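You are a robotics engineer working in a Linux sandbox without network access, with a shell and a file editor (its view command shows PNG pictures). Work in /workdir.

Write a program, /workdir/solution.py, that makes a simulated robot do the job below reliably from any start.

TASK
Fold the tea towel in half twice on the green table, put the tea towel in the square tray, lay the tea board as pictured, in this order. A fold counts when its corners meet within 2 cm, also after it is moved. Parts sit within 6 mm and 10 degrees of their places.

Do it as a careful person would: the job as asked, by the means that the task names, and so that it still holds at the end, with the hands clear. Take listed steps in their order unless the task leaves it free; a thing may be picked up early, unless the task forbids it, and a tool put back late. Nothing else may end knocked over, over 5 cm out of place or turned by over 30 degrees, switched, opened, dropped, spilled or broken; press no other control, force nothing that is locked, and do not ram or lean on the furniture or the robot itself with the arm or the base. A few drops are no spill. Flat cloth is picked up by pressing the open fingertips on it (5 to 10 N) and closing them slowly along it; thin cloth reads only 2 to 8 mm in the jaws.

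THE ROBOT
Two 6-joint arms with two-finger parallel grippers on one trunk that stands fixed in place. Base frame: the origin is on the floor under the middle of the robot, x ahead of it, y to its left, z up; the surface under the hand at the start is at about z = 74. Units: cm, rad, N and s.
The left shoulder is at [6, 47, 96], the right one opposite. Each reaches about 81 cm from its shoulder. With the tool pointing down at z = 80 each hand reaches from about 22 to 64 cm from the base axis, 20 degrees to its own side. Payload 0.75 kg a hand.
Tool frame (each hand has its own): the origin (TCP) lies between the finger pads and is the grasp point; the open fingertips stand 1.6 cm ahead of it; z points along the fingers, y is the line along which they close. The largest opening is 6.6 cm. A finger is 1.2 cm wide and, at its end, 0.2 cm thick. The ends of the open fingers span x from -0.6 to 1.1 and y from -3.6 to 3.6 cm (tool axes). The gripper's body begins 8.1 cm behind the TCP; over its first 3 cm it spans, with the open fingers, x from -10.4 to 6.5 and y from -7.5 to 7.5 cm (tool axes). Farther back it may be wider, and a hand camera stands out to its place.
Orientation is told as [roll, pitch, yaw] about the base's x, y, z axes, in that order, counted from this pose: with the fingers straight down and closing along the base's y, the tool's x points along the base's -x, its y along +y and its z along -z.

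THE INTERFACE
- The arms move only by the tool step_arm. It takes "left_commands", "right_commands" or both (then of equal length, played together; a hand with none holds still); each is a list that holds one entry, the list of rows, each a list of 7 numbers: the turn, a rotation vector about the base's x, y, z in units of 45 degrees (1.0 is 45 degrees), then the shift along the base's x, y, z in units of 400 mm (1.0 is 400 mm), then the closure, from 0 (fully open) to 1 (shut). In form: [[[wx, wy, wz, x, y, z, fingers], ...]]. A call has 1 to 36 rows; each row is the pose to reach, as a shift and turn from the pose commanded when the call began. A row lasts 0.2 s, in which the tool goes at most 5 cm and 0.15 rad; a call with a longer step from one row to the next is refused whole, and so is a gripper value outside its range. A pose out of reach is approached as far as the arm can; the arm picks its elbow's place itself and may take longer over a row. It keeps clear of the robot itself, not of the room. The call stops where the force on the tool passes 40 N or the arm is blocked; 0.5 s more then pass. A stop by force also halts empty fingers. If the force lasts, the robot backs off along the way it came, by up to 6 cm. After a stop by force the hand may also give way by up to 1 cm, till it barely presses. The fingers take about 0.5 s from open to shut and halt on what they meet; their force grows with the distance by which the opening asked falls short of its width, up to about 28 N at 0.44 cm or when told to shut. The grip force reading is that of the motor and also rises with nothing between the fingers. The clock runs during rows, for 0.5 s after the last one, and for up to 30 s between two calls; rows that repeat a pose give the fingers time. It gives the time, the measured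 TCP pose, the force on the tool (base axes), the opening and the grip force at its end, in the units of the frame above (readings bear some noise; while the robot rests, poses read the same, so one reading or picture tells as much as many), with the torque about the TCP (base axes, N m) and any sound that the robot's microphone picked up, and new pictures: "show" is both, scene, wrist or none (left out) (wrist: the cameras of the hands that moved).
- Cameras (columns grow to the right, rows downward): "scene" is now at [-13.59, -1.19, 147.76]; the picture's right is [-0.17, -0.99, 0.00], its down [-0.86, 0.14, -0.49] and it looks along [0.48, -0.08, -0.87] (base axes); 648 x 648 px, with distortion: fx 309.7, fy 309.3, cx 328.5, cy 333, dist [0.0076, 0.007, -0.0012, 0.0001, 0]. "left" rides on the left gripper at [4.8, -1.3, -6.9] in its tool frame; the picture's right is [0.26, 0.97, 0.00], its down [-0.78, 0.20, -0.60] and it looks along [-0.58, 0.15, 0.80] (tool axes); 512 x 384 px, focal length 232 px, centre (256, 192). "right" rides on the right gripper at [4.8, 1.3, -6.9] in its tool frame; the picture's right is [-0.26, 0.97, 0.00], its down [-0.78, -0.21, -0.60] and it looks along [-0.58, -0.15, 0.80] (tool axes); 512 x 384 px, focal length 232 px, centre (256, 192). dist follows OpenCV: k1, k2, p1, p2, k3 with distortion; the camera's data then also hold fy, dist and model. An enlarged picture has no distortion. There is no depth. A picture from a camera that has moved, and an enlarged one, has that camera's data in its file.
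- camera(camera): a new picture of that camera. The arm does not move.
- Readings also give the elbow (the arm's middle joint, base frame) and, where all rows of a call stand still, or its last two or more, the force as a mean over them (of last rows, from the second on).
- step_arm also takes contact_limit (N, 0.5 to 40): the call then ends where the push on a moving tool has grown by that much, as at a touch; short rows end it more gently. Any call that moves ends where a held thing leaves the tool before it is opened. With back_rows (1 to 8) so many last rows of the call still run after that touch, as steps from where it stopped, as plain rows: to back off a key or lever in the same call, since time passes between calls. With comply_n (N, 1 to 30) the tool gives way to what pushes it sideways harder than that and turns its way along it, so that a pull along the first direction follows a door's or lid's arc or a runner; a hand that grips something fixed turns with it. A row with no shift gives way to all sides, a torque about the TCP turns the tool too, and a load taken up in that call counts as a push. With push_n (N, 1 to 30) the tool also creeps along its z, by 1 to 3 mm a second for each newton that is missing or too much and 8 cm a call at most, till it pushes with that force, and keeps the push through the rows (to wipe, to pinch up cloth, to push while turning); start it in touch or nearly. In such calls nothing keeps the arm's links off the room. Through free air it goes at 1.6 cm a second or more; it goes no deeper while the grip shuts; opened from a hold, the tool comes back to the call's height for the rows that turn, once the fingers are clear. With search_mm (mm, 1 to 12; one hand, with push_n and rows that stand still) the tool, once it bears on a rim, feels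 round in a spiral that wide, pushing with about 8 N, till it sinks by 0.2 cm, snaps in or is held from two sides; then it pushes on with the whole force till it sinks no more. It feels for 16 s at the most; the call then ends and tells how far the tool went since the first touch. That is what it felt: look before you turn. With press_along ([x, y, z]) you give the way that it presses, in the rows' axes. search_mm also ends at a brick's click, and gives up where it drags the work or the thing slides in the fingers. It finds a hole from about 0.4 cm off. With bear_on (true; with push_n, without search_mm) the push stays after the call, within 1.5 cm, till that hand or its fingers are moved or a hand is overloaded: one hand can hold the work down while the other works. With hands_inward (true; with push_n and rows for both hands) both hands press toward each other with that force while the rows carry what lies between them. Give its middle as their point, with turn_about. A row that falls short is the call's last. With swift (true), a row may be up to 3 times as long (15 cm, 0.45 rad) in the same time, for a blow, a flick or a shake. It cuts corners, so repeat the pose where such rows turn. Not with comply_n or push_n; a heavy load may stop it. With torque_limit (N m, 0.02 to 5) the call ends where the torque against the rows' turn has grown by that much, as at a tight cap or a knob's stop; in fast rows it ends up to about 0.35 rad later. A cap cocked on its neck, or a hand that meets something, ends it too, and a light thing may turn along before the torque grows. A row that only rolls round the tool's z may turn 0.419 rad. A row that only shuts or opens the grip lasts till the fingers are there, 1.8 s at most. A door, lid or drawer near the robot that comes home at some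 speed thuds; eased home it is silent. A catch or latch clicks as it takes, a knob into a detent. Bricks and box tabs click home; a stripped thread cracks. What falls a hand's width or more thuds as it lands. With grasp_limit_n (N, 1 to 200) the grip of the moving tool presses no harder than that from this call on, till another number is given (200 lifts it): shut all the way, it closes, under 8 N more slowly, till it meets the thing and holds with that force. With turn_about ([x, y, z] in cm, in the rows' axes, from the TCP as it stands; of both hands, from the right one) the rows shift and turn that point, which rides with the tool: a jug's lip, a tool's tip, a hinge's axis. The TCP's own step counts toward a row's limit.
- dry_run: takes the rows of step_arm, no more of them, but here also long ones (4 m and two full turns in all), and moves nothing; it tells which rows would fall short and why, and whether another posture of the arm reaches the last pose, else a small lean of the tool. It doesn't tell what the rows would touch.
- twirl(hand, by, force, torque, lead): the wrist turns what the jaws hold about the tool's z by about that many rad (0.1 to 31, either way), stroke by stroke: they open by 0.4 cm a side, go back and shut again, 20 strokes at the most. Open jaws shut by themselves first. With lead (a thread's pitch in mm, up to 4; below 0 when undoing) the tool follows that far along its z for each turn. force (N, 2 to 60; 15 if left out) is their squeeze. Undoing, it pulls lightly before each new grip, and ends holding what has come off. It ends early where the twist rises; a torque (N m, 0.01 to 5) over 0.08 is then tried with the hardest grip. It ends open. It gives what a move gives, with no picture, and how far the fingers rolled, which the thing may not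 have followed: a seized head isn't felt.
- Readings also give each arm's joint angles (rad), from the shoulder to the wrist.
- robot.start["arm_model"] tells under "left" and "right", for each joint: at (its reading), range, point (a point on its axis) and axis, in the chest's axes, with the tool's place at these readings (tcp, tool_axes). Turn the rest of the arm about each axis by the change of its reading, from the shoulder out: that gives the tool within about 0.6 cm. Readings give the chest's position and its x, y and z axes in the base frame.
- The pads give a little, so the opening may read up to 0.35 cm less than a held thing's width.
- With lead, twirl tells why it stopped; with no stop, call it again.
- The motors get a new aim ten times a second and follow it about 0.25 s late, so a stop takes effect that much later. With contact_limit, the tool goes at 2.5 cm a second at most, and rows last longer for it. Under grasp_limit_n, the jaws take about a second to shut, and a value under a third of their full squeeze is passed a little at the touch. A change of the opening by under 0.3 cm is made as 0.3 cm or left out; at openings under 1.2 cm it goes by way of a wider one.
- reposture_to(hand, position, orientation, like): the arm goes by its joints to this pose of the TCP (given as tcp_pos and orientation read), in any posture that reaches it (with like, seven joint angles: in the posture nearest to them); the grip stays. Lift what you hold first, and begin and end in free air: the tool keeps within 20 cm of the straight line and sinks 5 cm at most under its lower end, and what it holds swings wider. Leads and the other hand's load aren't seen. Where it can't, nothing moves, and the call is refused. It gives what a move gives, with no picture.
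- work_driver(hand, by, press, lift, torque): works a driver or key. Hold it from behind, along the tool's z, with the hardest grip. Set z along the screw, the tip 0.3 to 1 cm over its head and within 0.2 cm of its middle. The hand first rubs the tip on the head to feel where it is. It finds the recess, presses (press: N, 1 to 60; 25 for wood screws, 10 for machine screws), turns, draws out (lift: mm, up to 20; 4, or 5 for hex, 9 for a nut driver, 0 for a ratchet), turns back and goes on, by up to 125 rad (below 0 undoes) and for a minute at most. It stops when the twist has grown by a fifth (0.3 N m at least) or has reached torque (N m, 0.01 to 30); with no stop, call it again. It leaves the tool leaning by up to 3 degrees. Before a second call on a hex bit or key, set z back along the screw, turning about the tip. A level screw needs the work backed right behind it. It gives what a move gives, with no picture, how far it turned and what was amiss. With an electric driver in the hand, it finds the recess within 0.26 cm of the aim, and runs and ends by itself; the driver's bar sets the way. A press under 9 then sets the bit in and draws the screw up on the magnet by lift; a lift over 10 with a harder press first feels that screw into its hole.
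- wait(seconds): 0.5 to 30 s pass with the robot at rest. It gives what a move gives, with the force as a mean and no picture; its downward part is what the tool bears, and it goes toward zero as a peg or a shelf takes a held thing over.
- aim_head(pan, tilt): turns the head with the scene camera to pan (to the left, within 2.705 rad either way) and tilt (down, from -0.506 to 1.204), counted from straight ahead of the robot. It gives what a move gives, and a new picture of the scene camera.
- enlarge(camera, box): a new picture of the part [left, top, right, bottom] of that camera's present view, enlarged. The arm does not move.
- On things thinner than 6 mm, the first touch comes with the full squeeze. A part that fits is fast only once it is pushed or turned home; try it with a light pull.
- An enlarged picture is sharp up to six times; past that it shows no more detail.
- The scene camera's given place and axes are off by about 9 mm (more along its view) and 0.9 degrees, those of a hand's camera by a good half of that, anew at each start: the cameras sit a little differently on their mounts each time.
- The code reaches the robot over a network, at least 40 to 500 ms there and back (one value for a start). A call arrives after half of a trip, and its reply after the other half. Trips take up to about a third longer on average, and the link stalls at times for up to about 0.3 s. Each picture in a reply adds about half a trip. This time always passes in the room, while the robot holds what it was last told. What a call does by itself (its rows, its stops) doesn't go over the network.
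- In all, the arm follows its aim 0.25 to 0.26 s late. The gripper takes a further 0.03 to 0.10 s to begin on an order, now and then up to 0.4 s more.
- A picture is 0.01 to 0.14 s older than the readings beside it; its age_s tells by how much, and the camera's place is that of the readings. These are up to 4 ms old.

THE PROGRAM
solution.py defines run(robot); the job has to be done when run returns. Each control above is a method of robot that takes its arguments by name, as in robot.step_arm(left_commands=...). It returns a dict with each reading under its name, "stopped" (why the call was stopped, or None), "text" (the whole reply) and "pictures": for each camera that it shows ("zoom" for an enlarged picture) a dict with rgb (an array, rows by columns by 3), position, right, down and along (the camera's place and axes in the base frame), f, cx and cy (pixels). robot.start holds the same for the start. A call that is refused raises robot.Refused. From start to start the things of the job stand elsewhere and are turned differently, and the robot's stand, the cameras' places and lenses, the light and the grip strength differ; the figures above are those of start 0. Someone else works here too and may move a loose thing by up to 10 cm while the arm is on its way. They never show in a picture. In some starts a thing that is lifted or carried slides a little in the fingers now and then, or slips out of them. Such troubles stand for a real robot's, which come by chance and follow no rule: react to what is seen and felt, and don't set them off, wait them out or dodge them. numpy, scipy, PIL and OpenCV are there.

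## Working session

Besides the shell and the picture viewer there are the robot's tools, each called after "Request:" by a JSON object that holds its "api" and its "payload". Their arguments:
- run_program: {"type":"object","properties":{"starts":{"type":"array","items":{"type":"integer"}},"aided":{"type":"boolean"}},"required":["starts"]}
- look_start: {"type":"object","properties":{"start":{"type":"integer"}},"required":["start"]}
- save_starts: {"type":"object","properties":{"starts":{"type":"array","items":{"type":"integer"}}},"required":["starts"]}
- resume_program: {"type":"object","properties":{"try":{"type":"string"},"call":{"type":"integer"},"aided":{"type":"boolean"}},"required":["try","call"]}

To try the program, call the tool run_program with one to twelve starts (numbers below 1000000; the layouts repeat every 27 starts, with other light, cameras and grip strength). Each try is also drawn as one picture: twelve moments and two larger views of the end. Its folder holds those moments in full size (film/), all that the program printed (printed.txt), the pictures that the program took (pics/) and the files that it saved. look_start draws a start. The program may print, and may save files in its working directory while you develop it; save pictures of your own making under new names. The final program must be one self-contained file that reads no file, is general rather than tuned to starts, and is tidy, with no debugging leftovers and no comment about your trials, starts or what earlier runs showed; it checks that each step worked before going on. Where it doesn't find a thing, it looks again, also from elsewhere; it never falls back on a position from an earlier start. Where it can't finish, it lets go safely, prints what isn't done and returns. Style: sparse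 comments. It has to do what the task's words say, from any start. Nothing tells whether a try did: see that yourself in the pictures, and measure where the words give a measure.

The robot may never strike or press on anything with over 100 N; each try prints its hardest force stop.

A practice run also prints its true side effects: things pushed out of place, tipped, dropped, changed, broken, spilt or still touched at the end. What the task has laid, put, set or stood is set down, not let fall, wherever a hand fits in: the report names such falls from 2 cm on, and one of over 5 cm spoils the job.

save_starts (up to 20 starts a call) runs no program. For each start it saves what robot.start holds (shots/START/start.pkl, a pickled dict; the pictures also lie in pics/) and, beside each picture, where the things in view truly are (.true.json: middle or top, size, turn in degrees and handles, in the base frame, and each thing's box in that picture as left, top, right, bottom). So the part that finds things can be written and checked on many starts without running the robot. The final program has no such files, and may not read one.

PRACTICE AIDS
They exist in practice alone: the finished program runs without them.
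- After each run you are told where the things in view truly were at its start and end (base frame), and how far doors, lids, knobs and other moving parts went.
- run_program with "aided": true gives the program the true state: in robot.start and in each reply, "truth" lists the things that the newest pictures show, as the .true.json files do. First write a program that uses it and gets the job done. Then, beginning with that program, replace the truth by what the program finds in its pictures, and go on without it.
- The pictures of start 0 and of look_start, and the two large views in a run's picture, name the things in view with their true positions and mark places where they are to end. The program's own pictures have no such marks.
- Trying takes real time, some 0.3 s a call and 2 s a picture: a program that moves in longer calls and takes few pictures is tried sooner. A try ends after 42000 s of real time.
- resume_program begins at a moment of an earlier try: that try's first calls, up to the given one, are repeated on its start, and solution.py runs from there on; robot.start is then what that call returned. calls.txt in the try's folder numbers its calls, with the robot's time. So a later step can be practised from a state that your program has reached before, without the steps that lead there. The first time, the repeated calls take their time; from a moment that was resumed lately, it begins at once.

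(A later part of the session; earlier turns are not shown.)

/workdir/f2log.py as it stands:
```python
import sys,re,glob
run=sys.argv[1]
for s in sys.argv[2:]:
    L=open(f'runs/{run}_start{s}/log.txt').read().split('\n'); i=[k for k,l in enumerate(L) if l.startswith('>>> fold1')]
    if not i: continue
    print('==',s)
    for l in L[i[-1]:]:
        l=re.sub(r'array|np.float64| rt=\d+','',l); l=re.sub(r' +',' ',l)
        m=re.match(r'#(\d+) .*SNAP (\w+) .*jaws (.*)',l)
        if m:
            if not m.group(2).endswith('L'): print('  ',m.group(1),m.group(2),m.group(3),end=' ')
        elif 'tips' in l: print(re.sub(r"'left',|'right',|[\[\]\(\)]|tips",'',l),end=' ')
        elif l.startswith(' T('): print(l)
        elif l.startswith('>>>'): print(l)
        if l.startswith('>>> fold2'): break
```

Request:
{"api": "run_program", "payload": {"starts": [14,41,68,95,3,30,57,84,12,39,21,48], "aided": true}}

```text
start 14: the program ran to its end; ended at 256 s after 162 calls; force stops 0; side effects: none; picture: runs/072_start14/film.png
truly, at the start (base frame, cm): tea towel middle [50.2, -4.2, 75.9], its own corners [[45.4, 4.7, 74.1], [46.4, -7.1, 74.1], [57.8, -11.8, 74.1], [59.2, 6.2, 74.1]], 34% lying open; green table top [58.8, 25.0, 74.0], turned 90.0 degrees; basket top [56.6, 32.5, 74.5], turned -88.0 degrees; bamboo tea board middle [43.8, -33.5, 75.1], turned -90.0 degrees; cup stand middle [32.3, 32.2, 74.6], turned -50.0 degrees; celadon cup middle [33.9, 41.7, 76.0], turned 36.0 degrees; cup stand middle [35.4, 7.7, 74.6], turned -57.0 degrees; celadon cup middle [41.1, 33.1, 76.0], turned -87.0 degrees; cup stand middle [28.7, 20.9, 74.6], turned -93.0 degrees; celadon cup middle [50.2, 12.7, 76.0], turned 129.0 degrees; small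 clay pot middle [72.6, -35.0, 76.8], turned 148.0 degrees; steel infuser middle [64.6, 11.3, 75.8], turned 162.0 degrees; clay lid middle [51.5, -14.4, 75.5], turned 83.0 degrees; square tray middle [56.6, 32.5, 75.5], turned -88.0 degrees; thumb nut middle [35.8, 48.0, 74.5], turned -90.0 degrees; circuit board middle [43.8, 50.5, 75.0], turned -90.0 degrees
truly, at the end (base frame, cm): tea towel middle [43.5, 2.4, 74.1], its own corners [[31.3, 18.1, 74.2], [27.5, -9.8, 75.0], [54.9, -13.6, 74.1], [59.7, 14.5, 74.1]], 97% lying open; green table top [58.8, 25.0, 74.0], turned 90.0 degrees; basket top [56.6, 32.5, 74.5], turned -88.0 degrees; bamboo tea board middle [43.8, -33.5, 75.1], turned -90.0 degrees; cup stand middle [32.3, 32.2, 74.6], turned -50.0 degrees; celadon cup middle [33.9, 41.7, 76.0], turned 36.0 degrees; cup stand middle [36.5, 23.6, 74.6], turned -46.0 degrees; celadon cup middle [41.1, 33.1, 76.0], turned -87.0 degrees; cup stand middle [28.7, 20.9, 74.6], turned -93.0 degrees; celadon cup middle [41.7, 40.4, 76.0], turned 129.0 degrees; small clay pot middle [72.6, -35.0, 76.8], turned 148.0 degrees; steel infuser middle [64.6, 11.3, 75.8], turned 162.0 degrees; clay lid middle [63.3, -40.7, 75.5], turned 53.0 degrees; thumb nut middle [30.8, 48.0, 74.5], turned -90.0 degrees; thumb nut middle [35.8, 48.0, 74.5], turned -90.0 degrees; thumb nut middle [30.8, 53.0, 74.5], turned -90.0 degrees
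enough

start 41: the program ran to its end; ended at 347 s after 191 calls; force stops 0; side effects: none; picture: runs/072_start41/film.png
truly, at the start (base frame, cm): tea towel middle [50.2, -4.2, 75.9], its own corners [[45.4, 4.7, 74.1], [46.4, -7.1, 74.1], [57.8, -11.9, 74.1], [59.2, 6.2, 74.1]], 34% lying open; green table top [58.8, 25.0, 74.0], turned 90.0 degrees; basket top [56.6, 32.5, 74.5], turned -88.0 degrees; bamboo tea board middle [43.8, -33.5, 75.1], turned -90.0 degrees; cup stand middle [32.3, 32.1, 74.6], turned -50.0 degrees; celadon cup middle [33.9, 41.7, 76.0], turned 36.0 degrees; cup stand middle [35.4, 7.6, 74.6], turned -57.0 degrees; celadon cup middle [41.1, 33.0, 76.0], turned -87.0 degrees; cup stand middle [28.7, 20.9, 74.6], turned -93.0 degrees; celadon cup middle [50.2, 12.6, 76.0], turned 129.0 degrees; small clay pot middle [72.6, -35.0, 76.8], turned 148.0 degrees; steel infuser middle [64.6, 11.3, 75.8], turned 162.0 degrees; clay lid middle [51.5, -14.4, 75.5], turned 83.0 degrees; square tray middle [56.6, 32.5, 75.5], turned -88.0 degrees
truly, at the end (base frame, cm): tea towel middle [43.0, -0.5, 74.1], its own corners [[29.9, 14.3, 74.2], [28.4, -13.7, 74.9], [56.0, -15.4, 74.1], [58.0, 12.8, 74.1]], 97% lying open; green table top [58.8, 25.0, 74.0], turned 90.0 degrees; basket top [56.6, 32.5, 74.5], turned -88.0 degrees; bamboo tea board middle [43.8, -33.5, 75.1], turned -90.0 degrees; cup stand middle [32.3, 32.1, 74.6], turned -50.0 degrees; celadon cup middle [33.9, 41.7, 76.0], turned 36.0 degrees; cup stand middle [36.7, 23.7, 74.6], turned -48.0 degrees; celadon cup middle [41.1, 33.0, 76.0], turned -87.0 degrees; cup stand middle [29.9, 24.6, 74.6], turned -93.0 degrees; celadon cup middle [41.6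, 40.4, 76.0], turned 132.0 degrees; small clay pot middle [72.6, -35.0, 76.8], turned 148.0 degrees; steel infuser middle [64.6, 11.3, 75.8], turned 162.0 degrees; clay lid middle [63.2, -40.7, 75.5], turned 53.0 degrees; thumb nut middle [30.8, 48.0, 74.5], turned -90.0 degrees; thumb nut middle [35.8, 48.0, 74.5], turned -90.0 degrees; thumb nut middle [30.8, 53.0, 74.5], turned -90.0 degrees
enough

start 68: the program ran to its end; ended at 282 s after 188 calls; force stops 0; side effects: none; picture: runs/072_start68/film.png
truly, at the start (base frame, cm): tea towel middle [50.2, -4.2, 75.9], its own corners [[45.4, 4.7, 74.1], [46.4, -7.1, 74.1], [57.8, -11.8, 74.1], [59.2, 6.2, 74.1]], 34% lying open; green table top [58.8, 25.0, 74.0], turned 90.0 degrees; basket top [56.6, 32.5, 74.5], turned -88.0 degrees; bamboo tea board middle [43.8, -33.5, 75.1], turned -90.0 degrees; cup stand middle [32.3, 32.2, 74.6], turned -50.0 degrees; celadon cup middle [33.9, 41.7, 76.0], turned 36.0 degrees; cup stand middle [35.4, 7.7, 74.6], turned -57.0 degrees; celadon cup middle [41.1, 33.1, 76.0], turned -87.0 degrees; cup stand middle [28.7, 20.9, 74.6], turned -93.0 degrees; celadon cup middle [50.2, 12.7, 76.0], turned 129.0 degrees; small clay pot middle [72.6, -35.0, 76.8], turned 148.0 degrees; steel infuser middle [64.6, 11.3, 75.8], turned 162.0 degrees; clay lid middle [51.5, -14.4, 75.5], turned 83.0 degrees
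truly, at the end (base frame, cm): tea towel middle [45.3, 1.2, 74.1], its own corners [[32.4, 16.3, 74.2], [31.4, -11.5, 74.8], [58.8, -14.0, 74.1], [59.9, 14.5, 74.1]], 96% lying open; green table top [58.8, 25.0, 74.0], turned 90.0 degrees; basket top [56.6, 32.5, 74.5], turned -88.0 degrees; bamboo tea board middle [43.8, -33.5, 75.1], turned -90.0 degrees; cup stand middle [32.3, 32.2, 74.6], turned -50.0 degrees; celadon cup middle [33.9, 41.7, 76.0], turned 36.0 degrees; cup stand middle [36.4, 23.8, 74.6], turned -47.0 degrees; celadon cup middle [41.1, 33.1, 76.0], turned -87.0 degrees; cup stand middle [28.7, 20.9, 74.6], turned -93.0 degrees; celadon cup middle [41.4, 40.5, 76.0], turned 129.0 degrees; small clay pot middle [72.6, -35.0, 76.8], turned 148.0 degrees; steel infuser middle [68.0, 6.7, 75.8], turned 164.0 degrees; clay lid middle [63.6, -40.7, 75.5], turned 53.0 degrees; thumb nut middle [30.8, 48.0, 74.5], turned -90.0 degrees; thumb nut middle [35.8, 48.0, 74.5], turned -90.0 degrees; thumb nut middle [30.8, 53.0, 74.5], turned -90.0 degrees
enough

start 95: the program ran to its end; ended at 425 s after 266 calls; force stops 0; side effects: none; picture: runs/072_start95/film.png
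truly, at the start (base frame, cm): tea towel middle [50.2, -4.2, 75.9], its own corners [[45.4, 4.7, 74.1], [46.4, -7.1, 74.1], [57.8, -11.9, 74.1], [59.2, 6.2, 74.1]], 34% lying open; green table top [58.8, 25.0, 74.0], turned 90.0 degrees; basket top [56.6, 32.5, 74.5], turned -88.0 degrees; bamboo tea board middle [43.8, -33.5, 75.1], turned -90.0 degrees; cup stand middle [32.3, 32.1, 74.6], turned -50.0 degrees; celadon cup middle [33.9, 41.7, 76.0], turned 36.0 degrees; cup stand middle [35.4, 7.6, 74.6], turned -57.0 degrees; celadon cup middle [41.1, 33.0, 76.0], turned -87.0 degrees; cup stand middle [28.7, 20.9, 74.6], turned -93.0 degrees; celadon cup middle [50.2, 12.6, 76.0], turned 129.0 degrees; small clay pot middle [72.6, -35.0, 76.8], turned 148.0 degrees; steel infuser middle [64.6, 11.3, 75.8], turned 162.0 degrees; clay lid middle [51.5, -14.4, 75.5], turned 83.0 degrees; square tray middle [56.6, 32.5, 75.5], turned -88.0 degrees
truly, at the end (base frame, cm): tea towel middle [58.8, 33.4, 75.1], its own corners [[52.8, 28.5, 74.9], [51.1, 26.0, 75.2], [51.4, 25.7, 74.7], [52.7, 29.6, 75.3]], 26% lying open; green table top [58.8, 25.0, 74.0], turned 90.0 degrees; basket top [56.6, 32.5, 74.5], turned -88.0 degrees; bamboo tea board middle [43.8, -33.5, 75.1], turned -90.0 degrees; cup stand middle [32.3, 32.1, 74.6], turned -50.0 degrees; celadon cup middle [33.9, 41.7, 76.0], turned 36.0 degrees; cup stand middle [36.7, 23.5, 74.6], turned -47.0 degrees; celadon cup middle [41.1, 33.0, 76.0], turned -87.0 degrees; cup stand middle [28.7, 20.9, 74.6], turned -93.0 degrees; celadon cup middle [41.7, 40.4, 76.0], turned 129.0 degrees; small clay pot middle [72.6, -35.0, 76.8], turned 148.0 degrees; steel infuser middle [64.6, 11.3, 75.8], turned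 162.0 degrees; clay lid middle [63.0, -40.8, 75.5], turned 53.0 degrees; thumb nut middle [30.8, 48.0, 74.5], turned -90.0 degrees; thumb nut middle [35.8, 48.0, 74.5], turned -90.0 degrees; thumb nut middle [30.8, 53.0, 74.5], turned -90.0 degrees
flat after 7 t 284.8 [27.7, 28.1, 28.2, 28.2, 39.3, 40.0]
fold1 right near T-A [-0.3  0.9  0.2] far U-B [0.2 0.  0.1] top 1.4
fold2 D 2.9 T(0.3,0.4,z0.8) A(-0.0,1.0,z0.5) B(1.2,-0.1,z0.6) U(-1.4,-1.4,z0.2) top 2.7
tray 4.2 T(-2.2,0.3,z1.3) A(-1.2,0.6,z0.9) B(1.6,-0.6,z1.2) U(1.8,-0.3,z0.7) top 4.4

start 3: the program ran to its end; ended at 380 s after 256 calls; force stops 0; side effects: none; picture: runs/072_start3/film.png
truly, at the start (base frame, cm): tea towel middle [49.8, 0.8, 75.6], its own corners [[45.0, 6.6, 74.3], [45.0, -2.9, 74.1], [57.5, -6.3, 74.1], [60.0, 10.5, 74.1]], 34% lying open; green table top [58.8, 25.0, 74.0], turned 90.0 degrees; basket top [67.7, 32.2, 74.5], turned -72.0 degrees; bamboo tea board middle [43.8, -33.5, 75.1], turned -90.0 degrees; cup stand middle [40.7, 36.2, 74.6], turned -63.0 degrees; celadon cup middle [40.3, 26.6, 76.0], turned -166.0 degrees; cup stand middle [36.9, 13.0, 74.6], turned 34.0 degrees; celadon cup middle [53.2, 11.0, 76.0], turned 4.0 degrees; cup stand middle [38.0, -13.0, 74.6], turned 94.0 degrees; celadon cup middle [30.2, 22.6, 76.0], turned -152.0 degrees; small clay pot middle [72.4, -39.3, 76.8], turned 57.0 degrees; steel infuser middle [47.2, -12.2, 75.8], turned 70.0 degrees; clay lid middle [65.3, -21.0, 75.5], turned -42.0 degrees
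truly, at the end (base frame, cm): tea towel middle [36.5, 0.1, 74.7], its own corners [[31.9, 7.7, 74.3], [33.0, 5.5, 74.1], [35.1, 6.4, 74.1], [31.6, 7.7, 74.6]], 24% lying open; green table top [58.8, 25.0, 74.0], turned 90.0 degrees; basket top [67.7, 32.2, 74.5], turned -72.0 degrees; bamboo tea board middle [43.8, -33.5, 75.1], turned -90.0 degrees; cup stand middle [40.7, 36.2, 74.6], turned -63.0 degrees; celadon cup middle [40.3, 26.6, 76.0], turned -166.0 degrees; cup stand middle [33.3, 30.4, 74.6], turned 33.0 degrees; celadon cup middle [52.0, 30.6, 76.0], turned 24.0 degrees; cup stand middle [63.5, -39.9, 74.6], turned 53.0 degrees; celadon cup middle [30.2, 22.6, 76.0], turned -152.0 degrees; small clay pot middle [72.4, -39.3, 76.8], turned 57.0 degrees; steel infuser middle [51.0, 23.1, 75.8], turned 40.0 degrees; clay lid middle [65.3, -21.0, 75.5], turned -42.0 degrees; thumb nut middle [30.8, 48.0, 74.5], turned -90.0 degrees; thumb nut middle [35.8, 48.0, 74.5], turned -90.0 degrees; thumb nut middle [30.8, 53.0, 74.5], turned -90.0 degrees
flat after 5 t 249.9 [27.8, 27.8, 27.9, 28.2, 38.7, 40.2]
fold1 right near T-A [-0.5  0.7  0.1] far U-B [-0.2  0.5  0.1] top 1.3
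fold2 A 3.8 T(1.3,-0.9,z0.6) A(1.0,-0.9,z0.3) B(-0.1,1.3,z0.1) U(-2.2,0.4,z0.1) top 3.1

start 30: the program ran to its end; ended at 465 s after 261 calls; force stops 0; side effects: none; picture: runs/072_start30/film.png
truly, at the start (base frame, cm): tea towel middle [49.8, 0.8, 75.6], its own corners [[45.0, 6.6, 74.3], [45.0, -2.9, 74.1], [57.5, -6.3, 74.1], [60.0, 10.5, 74.1]], 34% lying open; green table top [58.8, 25.0, 74.0], turned 90.0 degrees; basket top [67.7, 32.2, 74.5], turned -72.0 degrees; bamboo tea board middle [43.8, -33.5, 75.1], turned -90.0 degrees; cup stand middle [40.7, 36.2, 74.6], turned -63.0 degrees; celadon cup middle [40.3, 26.6, 76.0], turned -166.0 degrees; cup stand middle [36.9, 13.0, 74.6], turned 34.0 degrees; celadon cup middle [53.2, 11.0, 76.0], turned 4.0 degrees; cup stand middle [38.0, -13.0, 74.6], turned 94.0 degrees; celadon cup middle [30.2, 22.6, 76.0], turned -152.0 degrees; small clay pot middle [72.4, -39.3, 76.8], turned 57.0 degrees; steel infuser middle [47.2, -12.2, 75.8], turned 70.0 degrees; clay lid middle [65.3, -21.0, 75.5], turned -42.0 degrees; thumb nut middle [30.8, 48.0, 74.5], turned -90.0 degrees; thumb nut middle [35.8, 48.0, 74.5], turned -90.0 degrees; tea set leaflet middle [81.0, -6.4, 87.3], turned -90.0 degrees
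truly, at the end (base frame, cm): tea towel middle [38.3, 0.6, 74.6], its own corners [[33.0, 7.8, 74.8], [30.2, 7.3, 74.1], [32.1, 8.3, 74.1], [33.1, 7.7, 75.0]], 27% lying open; green table top [58.8, 25.0, 74.0], turned 90.0 degrees; basket top [67.7, 32.2, 74.5], turned -72.0 degrees; bamboo tea board middle [43.8, -33.5, 75.1], turned -90.0 degrees; cup stand middle [40.7, 36.2, 74.6], turned -63.0 degrees; celadon cup middle [40.3, 26.6, 76.0], turned -166.0 degrees; cup stand middle [32.9, 30.6, 74.6], turned 33.0 degrees; celadon cup middle [48.3, 30.1, 76.0], turned 33.0 degrees; cup stand middle [63.6, -40.0, 74.6], turned 54.0 degrees; celadon cup middle [30.2, 22.6, 76.0], turned -152.0 degrees; small clay pot middle [72.4, -39.3, 76.8], turned 57.0 degrees; steel infuser middle [51.2, 23.2, 75.8], turned 39.0 degrees; clay lid middle [65.3, -21.0, 75.5], turned -42.0 degrees; thumb nut middle [30.8, 48.0, 74.5], turned -90.0 degrees; thumb nut middle [35.8, 48.0, 74.5], turned -90.0 degrees; thumb nut middle [30.8, 53.0, 74.5], turned -90.0 degrees
flat after 7 t 341.5 [27.4, 28.1, 28.3, 28.7, 39.1, 40.4]
fold1 right near T-A [0.  0.6 0.2] far U-B [0.  0.2 0.1] top 1.4
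fold2 B 3.1 T(-1.0,0.1,z1.0) A(-0.9,-0.0,z0.8) B(1.9,0.5,z0.1) U(0.0,-0.5,z0.1) top 2.6

start 57: the program ran to its end; ended at 425 s after 279 calls; force stops 0; side effects: none; picture: runs/072_start57/film.png
truly, at the start (base frame, cm): tea towel middle [49.8, 0.8, 75.6], its own corners [[45.0, 6.6, 74.3], [45.0, -2.9, 74.1], [57.5, -6.3, 74.1], [60.0, 10.5, 74.1]], 34% lying open; green table top [58.8, 25.0, 74.0], turned 90.0 degrees; basket top [67.7, 32.2, 74.5], turned -72.0 degrees; bamboo tea board middle [43.8, -33.5, 75.1], turned -90.0 degrees; cup stand middle [40.7, 36.2, 74.6], turned -63.0 degrees; celadon cup middle [40.3, 26.6, 76.0], turned -166.0 degrees; cup stand middle [36.9, 13.0, 74.6], turned 34.0 degrees; celadon cup middle [53.2, 11.1, 76.0], turned 4.0 degrees; cup stand middle [38.0, -12.9, 74.6], turned 94.0 degrees; celadon cup middle [30.2, 22.6, 76.0], turned -152.0 degrees; small clay pot middle [72.4, -39.2, 76.8], turned 57.0 degrees; steel infuser middle [47.2, -12.2, 75.8], turned 70.0 degrees; clay lid middle [65.3, -21.0, 75.5], turned -42.0 degrees
truly, at the end (base frame, cm): tea towel middle [69.1, 32.3, 75.0], its own corners [[61.5, 26.4, 75.4], [60.9, 26.8, 75.0], [60.7, 27.1, 74.9], [63.7, 27.4, 75.4]], 26% lying open; green table top [58.8, 25.0, 74.0], turned 90.0 degrees; basket top [67.7, 32.2, 74.5], turned -72.0 degrees; bamboo tea board middle [43.8, -33.5, 75.1], turned -90.0 degrees; cup stand middle [40.7, 36.2, 74.6], turned -63.0 degrees; celadon cup middle [40.3, 26.6, 76.0], turned -166.0 degrees; cup stand middle [33.3, 30.5, 74.6], turned 33.0 degrees; celadon cup middle [52.1, 30.6, 76.0], turned 14.0 degrees; cup stand middle [64.0, -40.1, 74.6], turned 53.0 degrees; celadon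 cup middle [30.2, 22.6, 76.0], turned -152.0 degrees; small clay pot middle [72.4, -39.2, 76.8], turned 57.0 degrees; steel infuser middle [50.9, 23.1, 75.8], turned 40.0 degrees; clay lid middle [65.3, -21.0, 75.5], turned -42.0 degrees; thumb nut middle [30.8, 48.0, 74.5], turned -90.0 degrees; thumb nut middle [35.8, 48.0, 74.5], turned -90.0 degrees; thumb nut middle [30.8, 53.0, 74.5], turned -90.0 degrees
flat after 5 t 252.0 [27.7, 27.7, 28.1, 28.3, 38.4, 40.6]
fold1 right near T-A [0.4 0.4 0.2] far U-B [ 0.3 -0.3  0. ] top 1.3
fold2 C 1.0 T(-0.1,0.1,z0.8) A(0.3,0.3,z0.6) B(0.2,-0.1,z0.4) U(-0.4,-0.4,z0.3) top 1.8
tray 3.1 T(-1.2,1.7,z1.4) A(0.6,0.0,z1.4) B(0.4,-0.7,z1.0) U(0.2,-1.0,z0.9) top 3.3

start 84: the program ran to its end; ended at 494 s after 267 calls; force stops 0; side effects: none; picture: runs/072_start84/film.png
truly, at the start (base frame, cm): tea towel middle [49.8, 0.8, 75.6], its own corners [[45.0, 6.6, 74.3], [45.0, -2.9, 74.1], [57.5, -6.3, 74.1], [60.0, 10.5, 74.1]], 34% lying open; green table top [58.8, 25.0, 74.0], turned 90.0 degrees; basket top [67.7, 32.2, 74.5], turned -72.0 degrees; bamboo tea board middle [43.8, -33.5, 75.1], turned -90.0 degrees; cup stand middle [40.7, 36.2, 74.6], turned -63.0 degrees; celadon cup middle [40.3, 26.6, 76.0], turned -166.0 degrees; cup stand middle [36.9, 13.0, 74.6], turned 34.0 degrees; celadon cup middle [53.2, 11.0, 76.0], turned 4.0 degrees; cup stand middle [38.0, -13.0, 74.6], turned 94.0 degrees; celadon cup middle [30.2, 22.6, 76.0], turned -152.0 degrees; small clay pot middle [72.4, -39.3, 76.8], turned 57.0 degrees; steel infuser middle [47.2, -12.2, 75.8], turned 70.0 degrees; clay lid middle [65.3, -21.0, 75.5], turned -42.0 degrees; thumb nut middle [35.8, 48.0, 74.5],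 turned -90.0 degrees; thumb nut middle [30.8, 48.0, 74.5], turned -90.0 degrees; square tray middle [67.7, 32.2, 75.5], turned -72.0 degrees
truly, at the end (base frame, cm): tea towel middle [37.3, -1.2, 74.7], its own corners [[27.4, -0.8, 74.6], [33.5, 0.0, 74.1], [31.0, 6.6, 74.3], [32.9, 6.7, 74.2]], 29% lying open; green table top [58.8, 25.0, 74.0], turned 90.0 degrees; basket top [67.7, 32.2, 74.5], turned -72.0 degrees; bamboo tea board middle [43.8, -33.5, 75.1], turned -90.0 degrees; cup stand middle [40.7, 36.2, 74.6], turned -63.0 degrees; celadon cup middle [40.3, 26.6, 76.0], turned -166.0 degrees; cup stand middle [33.0, 30.6, 74.6], turned 33.0 degrees; celadon cup middle [47.7, 30.4, 76.0], turned 35.0 degrees; cup stand middle [63.9, -40.0, 74.6], turned 52.0 degrees; celadon cup middle [30.2, 22.6, 76.0], turned -152.0 degrees; small clay pot middle [72.4, -39.3, 76.8], turned 57.0 degrees; steel infuser middle [51.1, 23.4, 75.8], turned 39.0 degrees; clay lid middle [65.3, -21.0, 75.5], turned -42.0 degrees; thumb nut middle [30.8, 48.0, 74.5], turned -90.0 degrees; thumb nut middle [35.8, 48.0, 74.5], turned -90.0 degrees; thumb nut middle [30.8, 53.0, 74.5], turned -90.0 degrees
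flat after 7 t 364.3 [27.5, 28.1, 28.1, 28.4, 39.3, 40.0]
fold1 right near T-A [-0.1  1.1  0.1] far U-B [0.4 0.2 0.2] top 1.5
fold2 D 9.3 T(-1.7,-3.6,z0.2) A(3.8,3.9,z0.6) B(-2.3,3.1,z0.1) U(0.2,-3.5,z0.3) top 3.1

start 12: the program ran to its end; ended at 301 s after 200 calls; force stops 0; side effects: none; picture: runs/072_start12/film.png
truly, at the start (base frame, cm): tea towel middle [51.9, -4.1, 75.9], its own corners [[40.7, 2.4, 74.1], [49.9, -7.0, 74.1], [60.7, -13.7, 74.1], [59.0, 7.4, 74.1]], 41% lying open; green table top [58.8, 20.0, 74.0], turned 90.0 degrees; basket top [60.7, 28.7, 74.5], turned -91.0 degrees; bamboo tea board middle [45.1, -38.1, 75.1], turned -93.0 degrees; cup stand middle [30.6, 36.6, 74.6], turned -101.0 degrees; celadon cup middle [43.6, 34.9, 76.0], turned -97.0 degrees; cup stand middle [42.5, 22.1, 74.6], turned 40.0 degrees; celadon cup middle [44.8, 10.2, 76.0], turned -109.0 degrees; cup stand middle [30.8, 19.5, 74.6], turned -65.0 degrees; celadon cup middle [34.9, 2.5, 76.0], turned -146.0 degrees; small clay pot middle [77.4, -43.5, 76.8], turned -147.0 degrees; steel infuser middle [60.8, -20.6, 75.8], turned 132.0 degrees; clay lid middle [47.4, -21.7, 75.5], turned -87.0 degrees; square tray middle [60.7, 28.7, 75.5], turned -91.0 degrees; thumb nut middle [35.8, 43.0, 74.5], turned -90.0 degrees; thumb nut middle [30.8, 43.0, 74.5], turned -90.0 degrees
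truly, at the end (base frame, cm): tea towel middle [40.9, 5.3, 74.5], its own corners [[35.6, 12.5, 74.6], [32.7, 11.4, 74.6], [34.6, 12.3, 74.2], [35.6, 12.5, 74.8]], 27% lying open; green table top [58.8, 20.0, 74.0], turned 90.0 degrees; basket top [60.7, 28.7, 74.5], turned -91.0 degrees; bamboo tea board middle [45.1, -38.1, 75.1], turned -93.0 degrees; cup stand middle [30.6, 36.6, 74.6], turned -101.0 degrees; celadon cup middle [43.6, 34.9, 76.0], turned -97.0 degrees; cup stand middle [42.5, 22.1, 74.6], turned 40.0 degrees; celadon cup middle [29.2, 29.5, 76.0], turned -109.0 degrees; cup stand middle [30.8, 19.5, 74.6], turned -65.0 degrees; celadon cup middle [35.5, 26.3, 76.0], turned -126.0 degrees; small clay pot middle [77.4, -43.5, 76.8], turned -147.0 degrees; steel infuser middle [60.8, -20.6, 75.8], turned 132.0 degrees; clay lid middle [47.4, -21.7, 75.5], turned -87.0 degrees; thumb nut middle [30.8, 43.0, 74.5], turned -90.0 degrees; thumb nut middle [30.8, 48.0, 74.5], turned -90.0 degrees; thumb nut middle [35.8, 43.0, 74.5], turned -90.0 degrees
flat after 4 t 181.5 [27.6, 28.2, 28.3, 28.6, 39.7, 40.0]
fold1 right near T-A [-0.5  0.6  0.2] far U-B [-0.4  0.3  0.1] top 2.1
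fold2 A 3.1 T(-1.0,-0.3,z0.8) A(-1.0,-0.3,z0.6) B(1.9,0.8,z0.6) U(0.0,-0.1,z0.2) top 2.3

start 39: the program ran to its end; ended at 372 s after 217 calls; force stops 0; side effects: none; picture: runs/072_start39/film.png
truly, at the start (base frame, cm): tea towel middle [51.9, -4.1, 75.9], its own corners [[40.7, 2.4, 74.1], [49.9, -7.0, 74.1], [60.7, -13.7, 74.1], [59.0, 7.4, 74.1]], 41% lying open; green table top [58.8, 20.0, 74.0], turned 90.0 degrees; basket top [60.7, 28.7, 74.5], turned -91.0 degrees; bamboo tea board middle [45.1, -38.1, 75.1], turned -93.0 degrees; cup stand middle [30.6, 36.6, 74.6], turned -101.0 degrees; celadon cup middle [43.6, 34.9, 76.0], turned -97.0 degrees; cup stand middle [42.5, 22.1, 74.6], turned 40.0 degrees; celadon cup middle [44.8, 10.2, 76.0], turned -109.0 degrees; cup stand middle [30.8, 19.5, 74.6], turned -65.0 degrees; celadon cup middle [34.9, 2.5, 76.0], turned -146.0 degrees; small clay pot middle [77.4, -43.5, 76.8], turned -147.0 degrees; steel infuser middle [60.8, -20.6, 75.8], turned 132.0 degrees; clay lid middle [47.4, -21.7, 75.5], turned -87.0 degrees; square tray middle [60.7, 28.7, 75.5], turned -91.0 degrees; thumb nut middle [35.8, 43.0, 74.5], turned -90.0 degrees; thumb nut middle [30.8, 43.0, 74.5], turned -90.0 degrees
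truly, at the end (base frame, cm): tea towel middle [62.6, 29.8, 75.0], its own corners [[54.4, 24.1, 75.2], [55.8, 22.9, 74.8], [55.2, 24.3, 74.6], [54.5, 25.7, 75.1]], 26% lying open; green table top [58.8, 20.0, 74.0], turned 90.0 degrees; basket top [60.7, 28.7, 74.5], turned -91.0 degrees; bamboo tea board middle [45.1, -38.1, 75.1], turned -93.0 degrees; cup stand middle [30.6, 36.6, 74.6], turned -101.0 degrees; celadon cup middle [43.6, 34.9, 76.0], turned -97.0 degrees; cup stand middle [42.5, 22.1, 74.6], turned 40.0 degrees; celadon cup middle [46.3, 28.4, 76.0], turned -92.0 degrees; cup stand middle [30.8, 19.5, 74.6], turned -65.0 degrees; celadon cup middle [35.0, 26.8, 76.0], turned -126.0 degrees; small clay pot middle [77.4, -43.5, 76.8], turned -147.0 degrees; steel infuser middle [60.8, -20.6, 75.8], turned 132.0 degrees; clay lid middle [47.4, -21.7, 75.5], turned -87.0 degrees; thumb nut middle [30.8, 43.0, 74.5], turned -90.0 degrees; thumb nut middle [30.8, 48.0, 74.5], turned -90.0 degrees; thumb nut middle [35.8, 43.0, 74.5], turned -90.0 degrees
flat after 4 t 201.2 [28.1, 28.4, 28.5, 28.6, 39.9, 40.5]
fold1 right near T-A [-0.1  0.4  0.2] far U-B [-0.1  0.4  0.1] top 1.3
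fold2 B 1.9 T(0.1,-0.5,z0.7) A(0.1,-0.4,z0.6) B(0.7,1.1,z0.2) U(-0.8,-0.1,z0.3) top 2.1
tray 3.1 T(-1.3,-0.8,z1.1) A(0.3,-0.5,z1.2) B(1.1,1.1,z0.8) U(-0.1,0.2,z0.6) top 3.2

start 21: the program ran to its end; ended at 409 s after 258 calls; force stops 0; side effects: none; picture: runs/072_start21/film.png
truly, at the start (base frame, cm): tea towel middle [49.3, -3.1, 75.6], its own corners [[38.1, 1.9, 76.2], [45.6, -5.1, 74.1], [58.8, -11.0, 74.1], [56.5, 8.2, 74.1]], 40% lying open; green table top [58.8, 25.0, 74.0], turned 90.0 degrees; basket top [60.7, 35.9, 74.5], turned -96.0 degrees; bamboo tea board middle [42.6, -31.4, 75.1], turned -89.0 degrees; cup stand middle [38.8, 14.8, 74.6], turned 118.0 degrees; celadon cup middle [29.0, 26.9, 76.0], turned -70.0 degrees; cup stand middle [36.3, 39.1, 74.6], turned -18.0 degrees; celadon cup middle [52.4, 16.1, 76.0], turned 98.0 degrees; cup stand middle [42.5, 23.9, 74.6], turned 107.0 degrees; celadon cup middle [35.8, 3.0, 76.0], turned 75.0 degrees; small clay pot middle [70.4, -36.2, 76.8], turned -6.0 degrees; steel infuser middle [49.1, -15.0, 75.8], turned 46.0 degrees; clay lid middle [66.9, -12.7, 75.5], turned -85.0 degrees; square tray middle [60.7, 35.9, 75.5], turned -96.0 degrees; thumb nut middle [35.8, 48.0, 74.5], turned -90.0 degrees; thumb nut middle [30.8, 48.0, 74.5], turned -90.0 degrees
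truly, at the end (base frame, cm): tea towel middle [36.2, 6.1, 74.5], its own corners [[29.9, 13.6, 74.1], [27.2, 10.2, 74.2], [31.1, 13.4, 74.1], [30.0, 13.2, 75.1]], 28% lying open; green table top [58.8, 25.0, 74.0], turned 90.0 degrees; basket top [60.7, 35.9, 74.5], turned -96.0 degrees; bamboo tea board middle [42.6, -31.4, 75.1], turned -89.0 degrees; cup stand middle [36.8, 29.5, 74.6], turned 128.0 degrees; celadon cup middle [29.0, 26.9, 76.0], turned -70.0 degrees; cup stand middle [36.3, 39.1, 74.6], turned -18.0 degrees; celadon cup middle [52.4, 16.1, 76.0], turned 98.0 degrees; cup stand middle [42.5, 23.9, 74.6], turned 107.0 degrees; celadon cup middle [32.0, 19.5, 76.0], turned 84.0 degrees; small clay pot middle [70.4, -36.2, 76.8], turned -6.0 degrees; steel infuser middle [62.0, -40.8, 75.8], turned 16.0 degrees; clay lid middle [66.9, -12.7, 75.5], turned -85.0 degrees; thumb nut middle [30.8, 48.0, 74.5], turned -90.0 degrees; thumb nut middle [35.8, 48.0, 74.5], turned -90.0 degrees; thumb nut middle [30.8, 53.0, 74.5], turned -90.0 degrees
flat after 7 t 289.4 [27.1, 27.4, 27.8, 28.1, 37.6, 40.4]
fold1 right near T-A [ 0.4 -0.1  1. ] far U-B [ 0.  -0.2  0.2] top 1.2
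fold2 C 5.0 T(-0.5,-0.6,z1.1) A(-0.4,-1.0,z0.1) B(2.3,2.4,z0.2) U(-1.6,-0.8,z0.1) top 2.0

start 48: the program ran to its end; ended at 349 s after 229 calls; force stops 0; side effects: none; picture: runs/072_start48/film.png
truly, at the start (base frame, cm): tea towel middle [49.3, -3.1, 75.6], its own corners [[38.1, 1.9, 76.2], [45.6, -5.1, 74.1], [58.8, -11.0, 74.1], [56.5, 8.2, 74.1]], 40% lying open; green table top [58.8, 25.0, 74.0], turned 90.0 degrees; basket top [60.7, 35.9, 74.5], turned -96.0 degrees; bamboo tea board middle [42.6, -31.4, 75.1], turned -89.0 degrees; cup stand middle [38.8, 14.8, 74.6], turned 118.0 degrees; celadon cup middle [29.0, 26.9, 76.0], turned -70.0 degrees; cup stand middle [36.3, 39.1, 74.6], turned -18.0 degrees; celadon cup middle [52.4, 16.1, 76.0], turned 98.0 degrees; cup stand middle [42.5, 23.9, 74.6], turned 107.0 degrees; celadon cup middle [35.8, 3.0, 76.0], turned 75.0 degrees; small clay pot middle [70.4, -36.2, 76.8], turned -6.0 degrees; steel infuser middle [49.1, -15.0, 75.8], turned 46.0 degrees; clay lid middle [66.9, -12.7, 75.5], turned -85.0 degrees
truly, at the end (base frame, cm): tea towel middle [35.2, 4.6, 74.5], its own corners [[26.7, 9.4, 74.1], [30.5, 4.1, 74.1], [29.2, 11.4, 74.1], [29.4, 12.6, 74.1]], 29% lying open; green table top [58.8, 25.0, 74.0], turned 90.0 degrees; basket top [60.7, 35.9, 74.5], turned -96.0 degrees; bamboo tea board middle [42.6, -31.4, 75.1], turned -89.0 degrees; cup stand middle [37.0, 29.6, 74.6], turned 128.0 degrees; celadon cup middle [29.0, 26.9, 76.0], turned -70.0 degrees; cup stand middle [36.3, 39.1, 74.6], turned -18.0 degrees; celadon cup middle [52.4, 16.1, 76.0], turned 98.0 degrees; cup stand middle [42.5, 23.9, 74.6], turned 107.0 degrees; celadon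 cup middle [32.0, 19.6, 76.0], turned 84.0 degrees; small clay pot middle [70.4, -36.2, 76.8], turned -6.0 degrees; steel infuser middle [62.2, -40.9, 75.8], turned 16.0 degrees; clay lid middle [66.9, -12.7, 75.5], turned -85.0 degrees; thumb nut middle [30.8, 48.0, 74.5], turned -90.0 degrees; thumb nut middle [35.8, 48.0, 74.5], turned -90.0 degrees; thumb nut middle [30.8, 53.0, 74.5], turned -90.0 degrees
flat after 4 t 236.0 [27.7, 28.3, 28.3, 28.4, 39.5, 40.2]
fold1 right near T-A [-0.3  0.8  0.1] far U-B [-0.1  0.4  0.1] top 1.4
fold2 D 8.6 T(-0.4,-3.2,z0.1) A(2.3,-0.0,z0.1) B(-1.5,5.3,z0.1) U(-0.2,-2.0,z0.1) top 2.6
```

```bash
cd /workdir; python3 f2log.py 072 95 3 30 57 84 12 39 21 48 2>&1 | cut -c1-260
```

```text
== 95
>>> fold1 right near T-A [-0.3 0.9 0.2] far U-B [0.2 0. 0.1] top 1.4
   222 gath [2.87, 2.94]    42.8 , 3.58, 0.51,  42.78, -7.35, 0.49  T(13.2,-0.1,z0.3) A(13.1,0.7,z0.1) B(-13.1,-0.2,z0.1) U(-13.2,-0.3,z0.2) top 2.0
   230 gath [0.36, 0.36]    43.31, 3.43, 0.52,  42.92, -7.01, 0.46  T(11.5,0.4,z0.3) A(11.4,0.8,z0.1) B(-12.0,-0.3,z0.1) U(-11.1,-0.8,z0.2) top 2.9
   234 hang [0.36, 0.34]    23.67, 14.61, 14.31,  23.55, 3.41, 14.36  T(1.2,0.4,z2.8) A(0.2,1.1,z2.8) B(0.6,-0.4,z1.5) U(-2.0,-1.2,z2.8) top 16.7
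   237 land [0.36, 0.36]    42.72, 14.29, 3.02,  42.7 , 3.58, 1.07  T(0.3,0.4,z0.7) A(0.0,1.1,z0.5) B(1.2,-0.1,z0.6) U(-1.5,-1.4,z0.2) top 5.3
>>> fold2 D 2.9 T(0.3,0.4,z0.8) A(-0.0,1.0,z0.5) B(1.2,-0.1,z0.6) U(-1.4,-1.4,z0.2) top 2.7
== 3
>>> fold1 right near T-A [-0.5 0.7 0.1] far U-B [-0.2 0.5 0.1] top 1.3
   215 gath [2.59, 2.59]    41.4 , 3.22, 0.49,  42.11, -7.25, 0.51  T(12.5,0.0,z0.2) A(12.1,0.5,z0.1) B(-12.4,0.0,z0.2) U(-12.0,-0.5,z0.4) top 2.5
   227 gath [2.56, 2.57]    41.54, 3.06, 0.47,  42.08, -7.36, 0.51  T(10.8,0.5,z0.2) A(10.2,0.7,z0.1) B(-10.8,-0.3,z0.2) U(-10.2,-0.8,z0.3) top 3.7
   239 gath [0.4, 0.68]    41.8 , 2.77, 0.48,  42.68, -6.83, 0.48  T(8.6,-0.1,z0.3) A(8.4,0.3,z0.1) B(-9.0,0.2,z0.1) U(-8.1,-0.4,z0.3) top 5.1
   243 hang [0.4, 0.67]    25.62, 5.33, 10.8 ,  25.47, -5.27, 10.71  T(1.8,-0.5,z3.7) A(1.7,-0.7,z3.8) B(-2.5,1.2,z0.1) U(-1.2,-0.0,z0.8) top 15.3
   246 land [0.4, 0.61]    38.59, 4.9 , 1.37,  38.61, -4.94, 1.13  T(1.0,-0.8,z1.0) A(0.9,-0.8,z0.5) B(0.0,1.3,z0.1) U(-2.1,0.4,z0.1) top 5.5
>>> fold2 A 3.8 T(1.3,-0.9,z0.6) A(1.0,-0.9,z0.3) B(-0.1,1.3,z0.1) U(-2.2,0.4,z0.1) top 3.1
== 30
>>> fold1 right near T-A [0. 0.6 0.2] far U-B [0. 0.2 0.1] top 1.4
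   232 gath [2.39, 2.42]    41.62, 3.75, 0.52,  41.29, -7.31, 0.45  T(12.3,-0.4,z0.4) A(12.3,0.1,z0.2) B(-12.3,0.3,z0.3) U(-12.3,0.1,z0.4) top 2.9
   244 gath [0.39, 0.86]    41.69, 3.37, 0.54,  41.62, -6.94, 0.51  T(9.2,-0.3,z0.3) A(9.2,-0.0,z0.2) B(-9.6,0.5,z0.1) U(-8.9,-0.0,z0.2) top 4.3
   248 hang [0.39, 0.78]    25.82, 5.67, 12.33,  25.99, -5.44, 12.34  T(1.4,-0.1,z3.8) A(1.1,0.1,z3.6) B(-1.3,0.5,z0.5) U(-1.2,-0.6,z2.2) top 16.1
   251 land [0.39, 0.52]    41.68, 5.28, 1.32,  41.62, -5.38, 1.22  T(-1.0,0.0,z0.9) A(-1.0,0.0,z0.8) B(1.9,0.5,z0.1) U(-0.0,-0.5,z0.1) top 4.8
>>> fold2 B 3.1 T(-1.0,0.1,z1.0) A(-0.9,-0.0,z0.8) B(1.9,0.5,z0.1) U(0.0,-0.5,z0.1) top 2.6
== 57
>>> fold1 right near T-A [0.4 0.4 0.2] far U-B [ 0.3 -0.3 0. ] top 1.3
   212 gath [2.77, 2.74]    41.59, 2.58, 0.46,  41.15, -7.42, 0.43  T(12.9,-0.6,z0.2) A(13.3,-0.3,z0.1) B(-12.9,0.4,z0.1) U(-13.1,0.5,z0.2) top 2.2
   224 gath [1.81, 1.81]    41.99, 2.53, 0.42,  41.37, -7.34, 0.42  T(11.5,-0.3,z0.2) A(11.8,-0.0,z0.1) B(-11.5,0.2,z0.1) U(-11.7,0.2,z0.2) top 3.0
   228 took [0.78, 0.37]    42.17, 2.58, 0.41,  41.49, -7.26, 0.44  T(11.1,-0.2,z0.2) A(11.4,-0.1,z0.1) B(-11.2,0.2,z0.1) U(-11.4,0.2,z0.2) top 2.9
   232 hang [0.55, 0.37]    21.14, 2.4 , 14.32,  21.42, -8.42, 14.3   T(1.3,0.3,z3.0) A(1.2,0.8,z2.8) B(-1.2,-0.5,z2.5) U(-1.3,-0.7,z2.5) top 16.8
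   235 land [0.52, 0.33]    40.79, 2.24, 1.35,  40.6 , -8.19, 1.43  T(0.0,0.2,z0.7) A(0.2,0.3,z0.6) B(0.2,-0.1,z0.3) U(-0.4,-0.4,z0.2) top 3.4
>>> fold2 C 1.0 T(-0.1,0.1,z0.8) A(0.3,0.3,z0.6) B(0.2,-0.1,z0.4) U(-0.4,-0.4,z0.3) top 1.8
== 84
>>> fold1 right near T-A [-0.1 1.1 0.1] far U-B [0.4 0.2 0.2] top 1.5
   234 gath [2.86, 2.77]    41.54, 3.72, 0.44,  41.84, -7.25, 0.47  T(13.2,-0.3,z0.2) A(13.1,0.7,z0.1) B(-13.0,-0.0,z0.1) U(-13.2,-0.2,z0.3) top 2.2
   250 gath [1.21, 1.34]    41.93, 3.6 , 0.46,  42.15, -7.11, 0.47  T(11.5,0.5,z0.2) A(11.8,1.5,z0.1) B(-11.6,-0.9,z0.1) U(-11.8,-1.2,z0.3) top 2.1
   254 hang [0.92, 0.37]    24.22, 5.82, 14.55,  24.51, -5.5 , 14.27  T(1.7,-3.5,z3.1) A(2.3,4.4,z0.1) B(-4.4,2.2,z0.2) U(0.3,-3.2,z1.5) top 15.9
   257 land [0.65, 0.35]    43.63, 5.35, 1.22,  43.18, -5.54, 1.3   T(-1.7,-3.5,z0.3) A(3.7,3.9,z0.6) B(-2.3,3.1,z0.1) U(0.2,-3.5,z0.3) top 3.5
>>> fold2 D 9.3 T(-1.7,-3.6,z0.2) A(3.8,3.9,z0.6) B(-2.3,3.1,z0.1) U(0.2,-3.5,z0.3) top 3.1
== 12
>>> fold1 right near T-A [-0.5 0.6 0.2] far U-B [-0.4 0.3 0.1] top 2.1
   167 gath [2.48, 2.56]    41.84, 2.77, 0.43,  42.28, -7.54, 0.51  T(12.6,-0.3,z0.2) A(12.1,-0.1,z0.1) B(-12.7,0.5,z0.1) U(-12.0,-0.1,z0.2) top 2.8
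   175 gath [2.56, 2.54]    41.59, 2.71, 0.46,  42.05, -7.72, 0.5   T(10.6,-0.2,z0.2) A(10.1,-0.0,z0.1) B(-10.8,0.4,z0.1) U(-10.0,-0.1,z0.2) top 4.1
   183 gath [0.83, 0.74]    41.83, 2.46, 0.4 ,  42.38, -7.42, 0.51  T(8.4,-0.0,z0.2) A(7.9,-0.0,z0.1) B(-8.7,0.4,z0.1) U(-7.5,-0.3,z0.2) top 4.3
   187 hang [0.79, 0.65]    29.05, 10.99, 10.96,  28.82, 0.09, 10.8   T(0.5,-0.1,z3.5) A(0.2,-0.2,z3.5) B(0.3,0.6,z0.6) U(-1.1,-0.4,z2.1) top 14.5
   190 land [0.79, 0.65]    42.04, 10.96, 2.65,  42.21, 0.65, 1.1   T(-0.9,-0.5,z0.6) A(-1.0,-0.3,z0.4) B(1.9,0.8,z0.6) U(0.0,-0.1,z0.1) top 5.4
>>> fold2 A 3.1 T(-1.0,-0.3,z0.8) A(-1.0,-0.3,z0.6) B(1.9,0.8,z0.6) U(0.0,-0.1,z0.2) top 2.3
== 39
>>> fold1 right near T-A [-0.1 0.4 0.2] far U-B [-0.1 0.4 0.1] top 1.3
   157 gath [2.48, 2.48]    41.46, 3.32, 0.47,  41.64, -7.82, 0.48  T(12.3,-0.4,z0.4) A(12.3,-0.2,z0.2) B(-12.4,0.6,z0.1) U(-12.2,0.2,z0.2) top 2.8
   165 gath [0.36, 0.3]    41.67, 3.16, 0.47,  41.76, -7.6 , 0.5   T(10.2,-0.4,z0.4) A(10.0,-0.4,z0.2) B(-10.6,0.7,z0.1) U(-9.6,0.0,z0.2) top 4.3
   169 hang [0.36, 0.3]    25.9 , 11.48, 12.26,  25.75, -0.07, 12.26  T(1.2,-0.4,z2.3) A(1.0,-0.2,z2.0) B(-0.8,0.7,z0.7) U(-1.4,-0.0,z2.0) top 16.0
   172 land [0.36, 0.3]    41.53, 11.24, 3.41,  41.9 , 0.03, 1.55  T(0.1,-0.5,z0.7) A(-0.0,-0.5,z0.5) B(0.7,1.0,z0.2) U(-0.7,-0.1,z0.3) top 6.5
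>>> fold2 B 1.9 T(0.1,-0.5,z0.7) A(0.1,-0.4,z0.6) B(0.7,1.1,z0.2) U(-0.8,-0.1,z0.3) top 2.1
== 21
>>> fold1 right near T-A [ 0.4 -0.1 1. ] far U-B [ 0. -0.2 0.2] top 1.2
   225 gath [2.8, 2.83]    41.76, 3.13, 0.47,  41.25, -6.45, 0.45  T(12.9,0.0,z1.2) A(13.2,-0.3,z0.1) B(-13.3,0.2,z0.1) U(-12.9,0.1,z0.3) top 2.0
   237 gath [2.03, 2.0]    41.75, 2.83, 0.48,  41.59, -6.32, 0.48  T(11.8,-0.0,z1.2) A(12.1,-0.4,z0.1) B(-12.4,0.4,z0.1) U(-11.6,0.1,z0.2) top 2.7
   241 took [0.99, 0.49]    41.64, 2.8 , 0.47,  41.7 , -6.22, 0.5   T(11.4,-0.3,z1.2) A(11.7,-0.7,z0.1) B(-12.4,1.0,z0.1) U(-10.8,0.0,z0.1) top 2.9
   245 hang [0.36, 0.46]    21.55, 10.56, 14.52,  21.61, 0.87, 14.42  T(1.0,-0.6,z2.9) A(0.3,-1.0,z2.6) B(-0.1,2.0,z0.2) U(-1.3,-0.4,z2.8) top 16.9
   248 land [0.36, 0.45]    40.36, 10.45, 3.89,  40.3 , 1.07, 1.25  T(-0.6,-0.6,z1.1) A(-0.4,-1.0,z0.2) B(2.4,2.4,z0.2) U(-1.6,-0.8,z0.1) top 6.0
>>> fold2 C 5.0 T(-0.5,-0.6,z1.1) A(-0.4,-1.0,z0.1) B(2.3,2.4,z0.2) U(-1.6,-0.8,z0.1) top 2.0
== 48
>>> fold1 right near T-A [-0.3 0.8 0.1] far U-B [-0.1 0.4 0.1] top 1.4
   196 gath [2.73, 2.76]    43.12, 0.31, 0.51,   43.38, -10.97, 0.39  T(13.2,-0.4,z0.2) A(13.0,0.4,z0.1) B(-13.3,0.1,z0.1) U(-13.1,-0.2,z0.2) top 2.6
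   212 gath [0.99, 0.65]    43.35, 0.03, 0.51,   43.83, -10.9 , 0.41  T(12.2,-0.3,z0.2) A(12.0,0.2,z0.1) B(-12.2,0.3,z0.1) U(-11.9,-0.1,z0.2) top 2.9
   216 hang [0.96, 0.34]    21.62, 11.83, 14.29,  22.03, -0. , 14.24  T(3.2,-3.3,z2.4) A(-0.6,0.6,z0.1) B(-1.8,4.3,z0.1) U(-0.7,-1.6,z1.4) top 16.6
   219 land [0.96, 0.34]    40.15, 11.37, 2.46,  40.2 , 0.14, 1.24  T(-0.2,-3.0,z0.1) A(2.2,-0.0,z0.1) B(-1.6,5.2,z0.1) U(-0.3,-2.1,z0.1) top 3.6
>>> fold2 D 8.6 T(-0.4,-3.2,z0.1) A(2.3,-0.0,z0.1) B(-1.5,5.3,z0.1) U(-0.2,-2.0,z0.1) top 2.6
```

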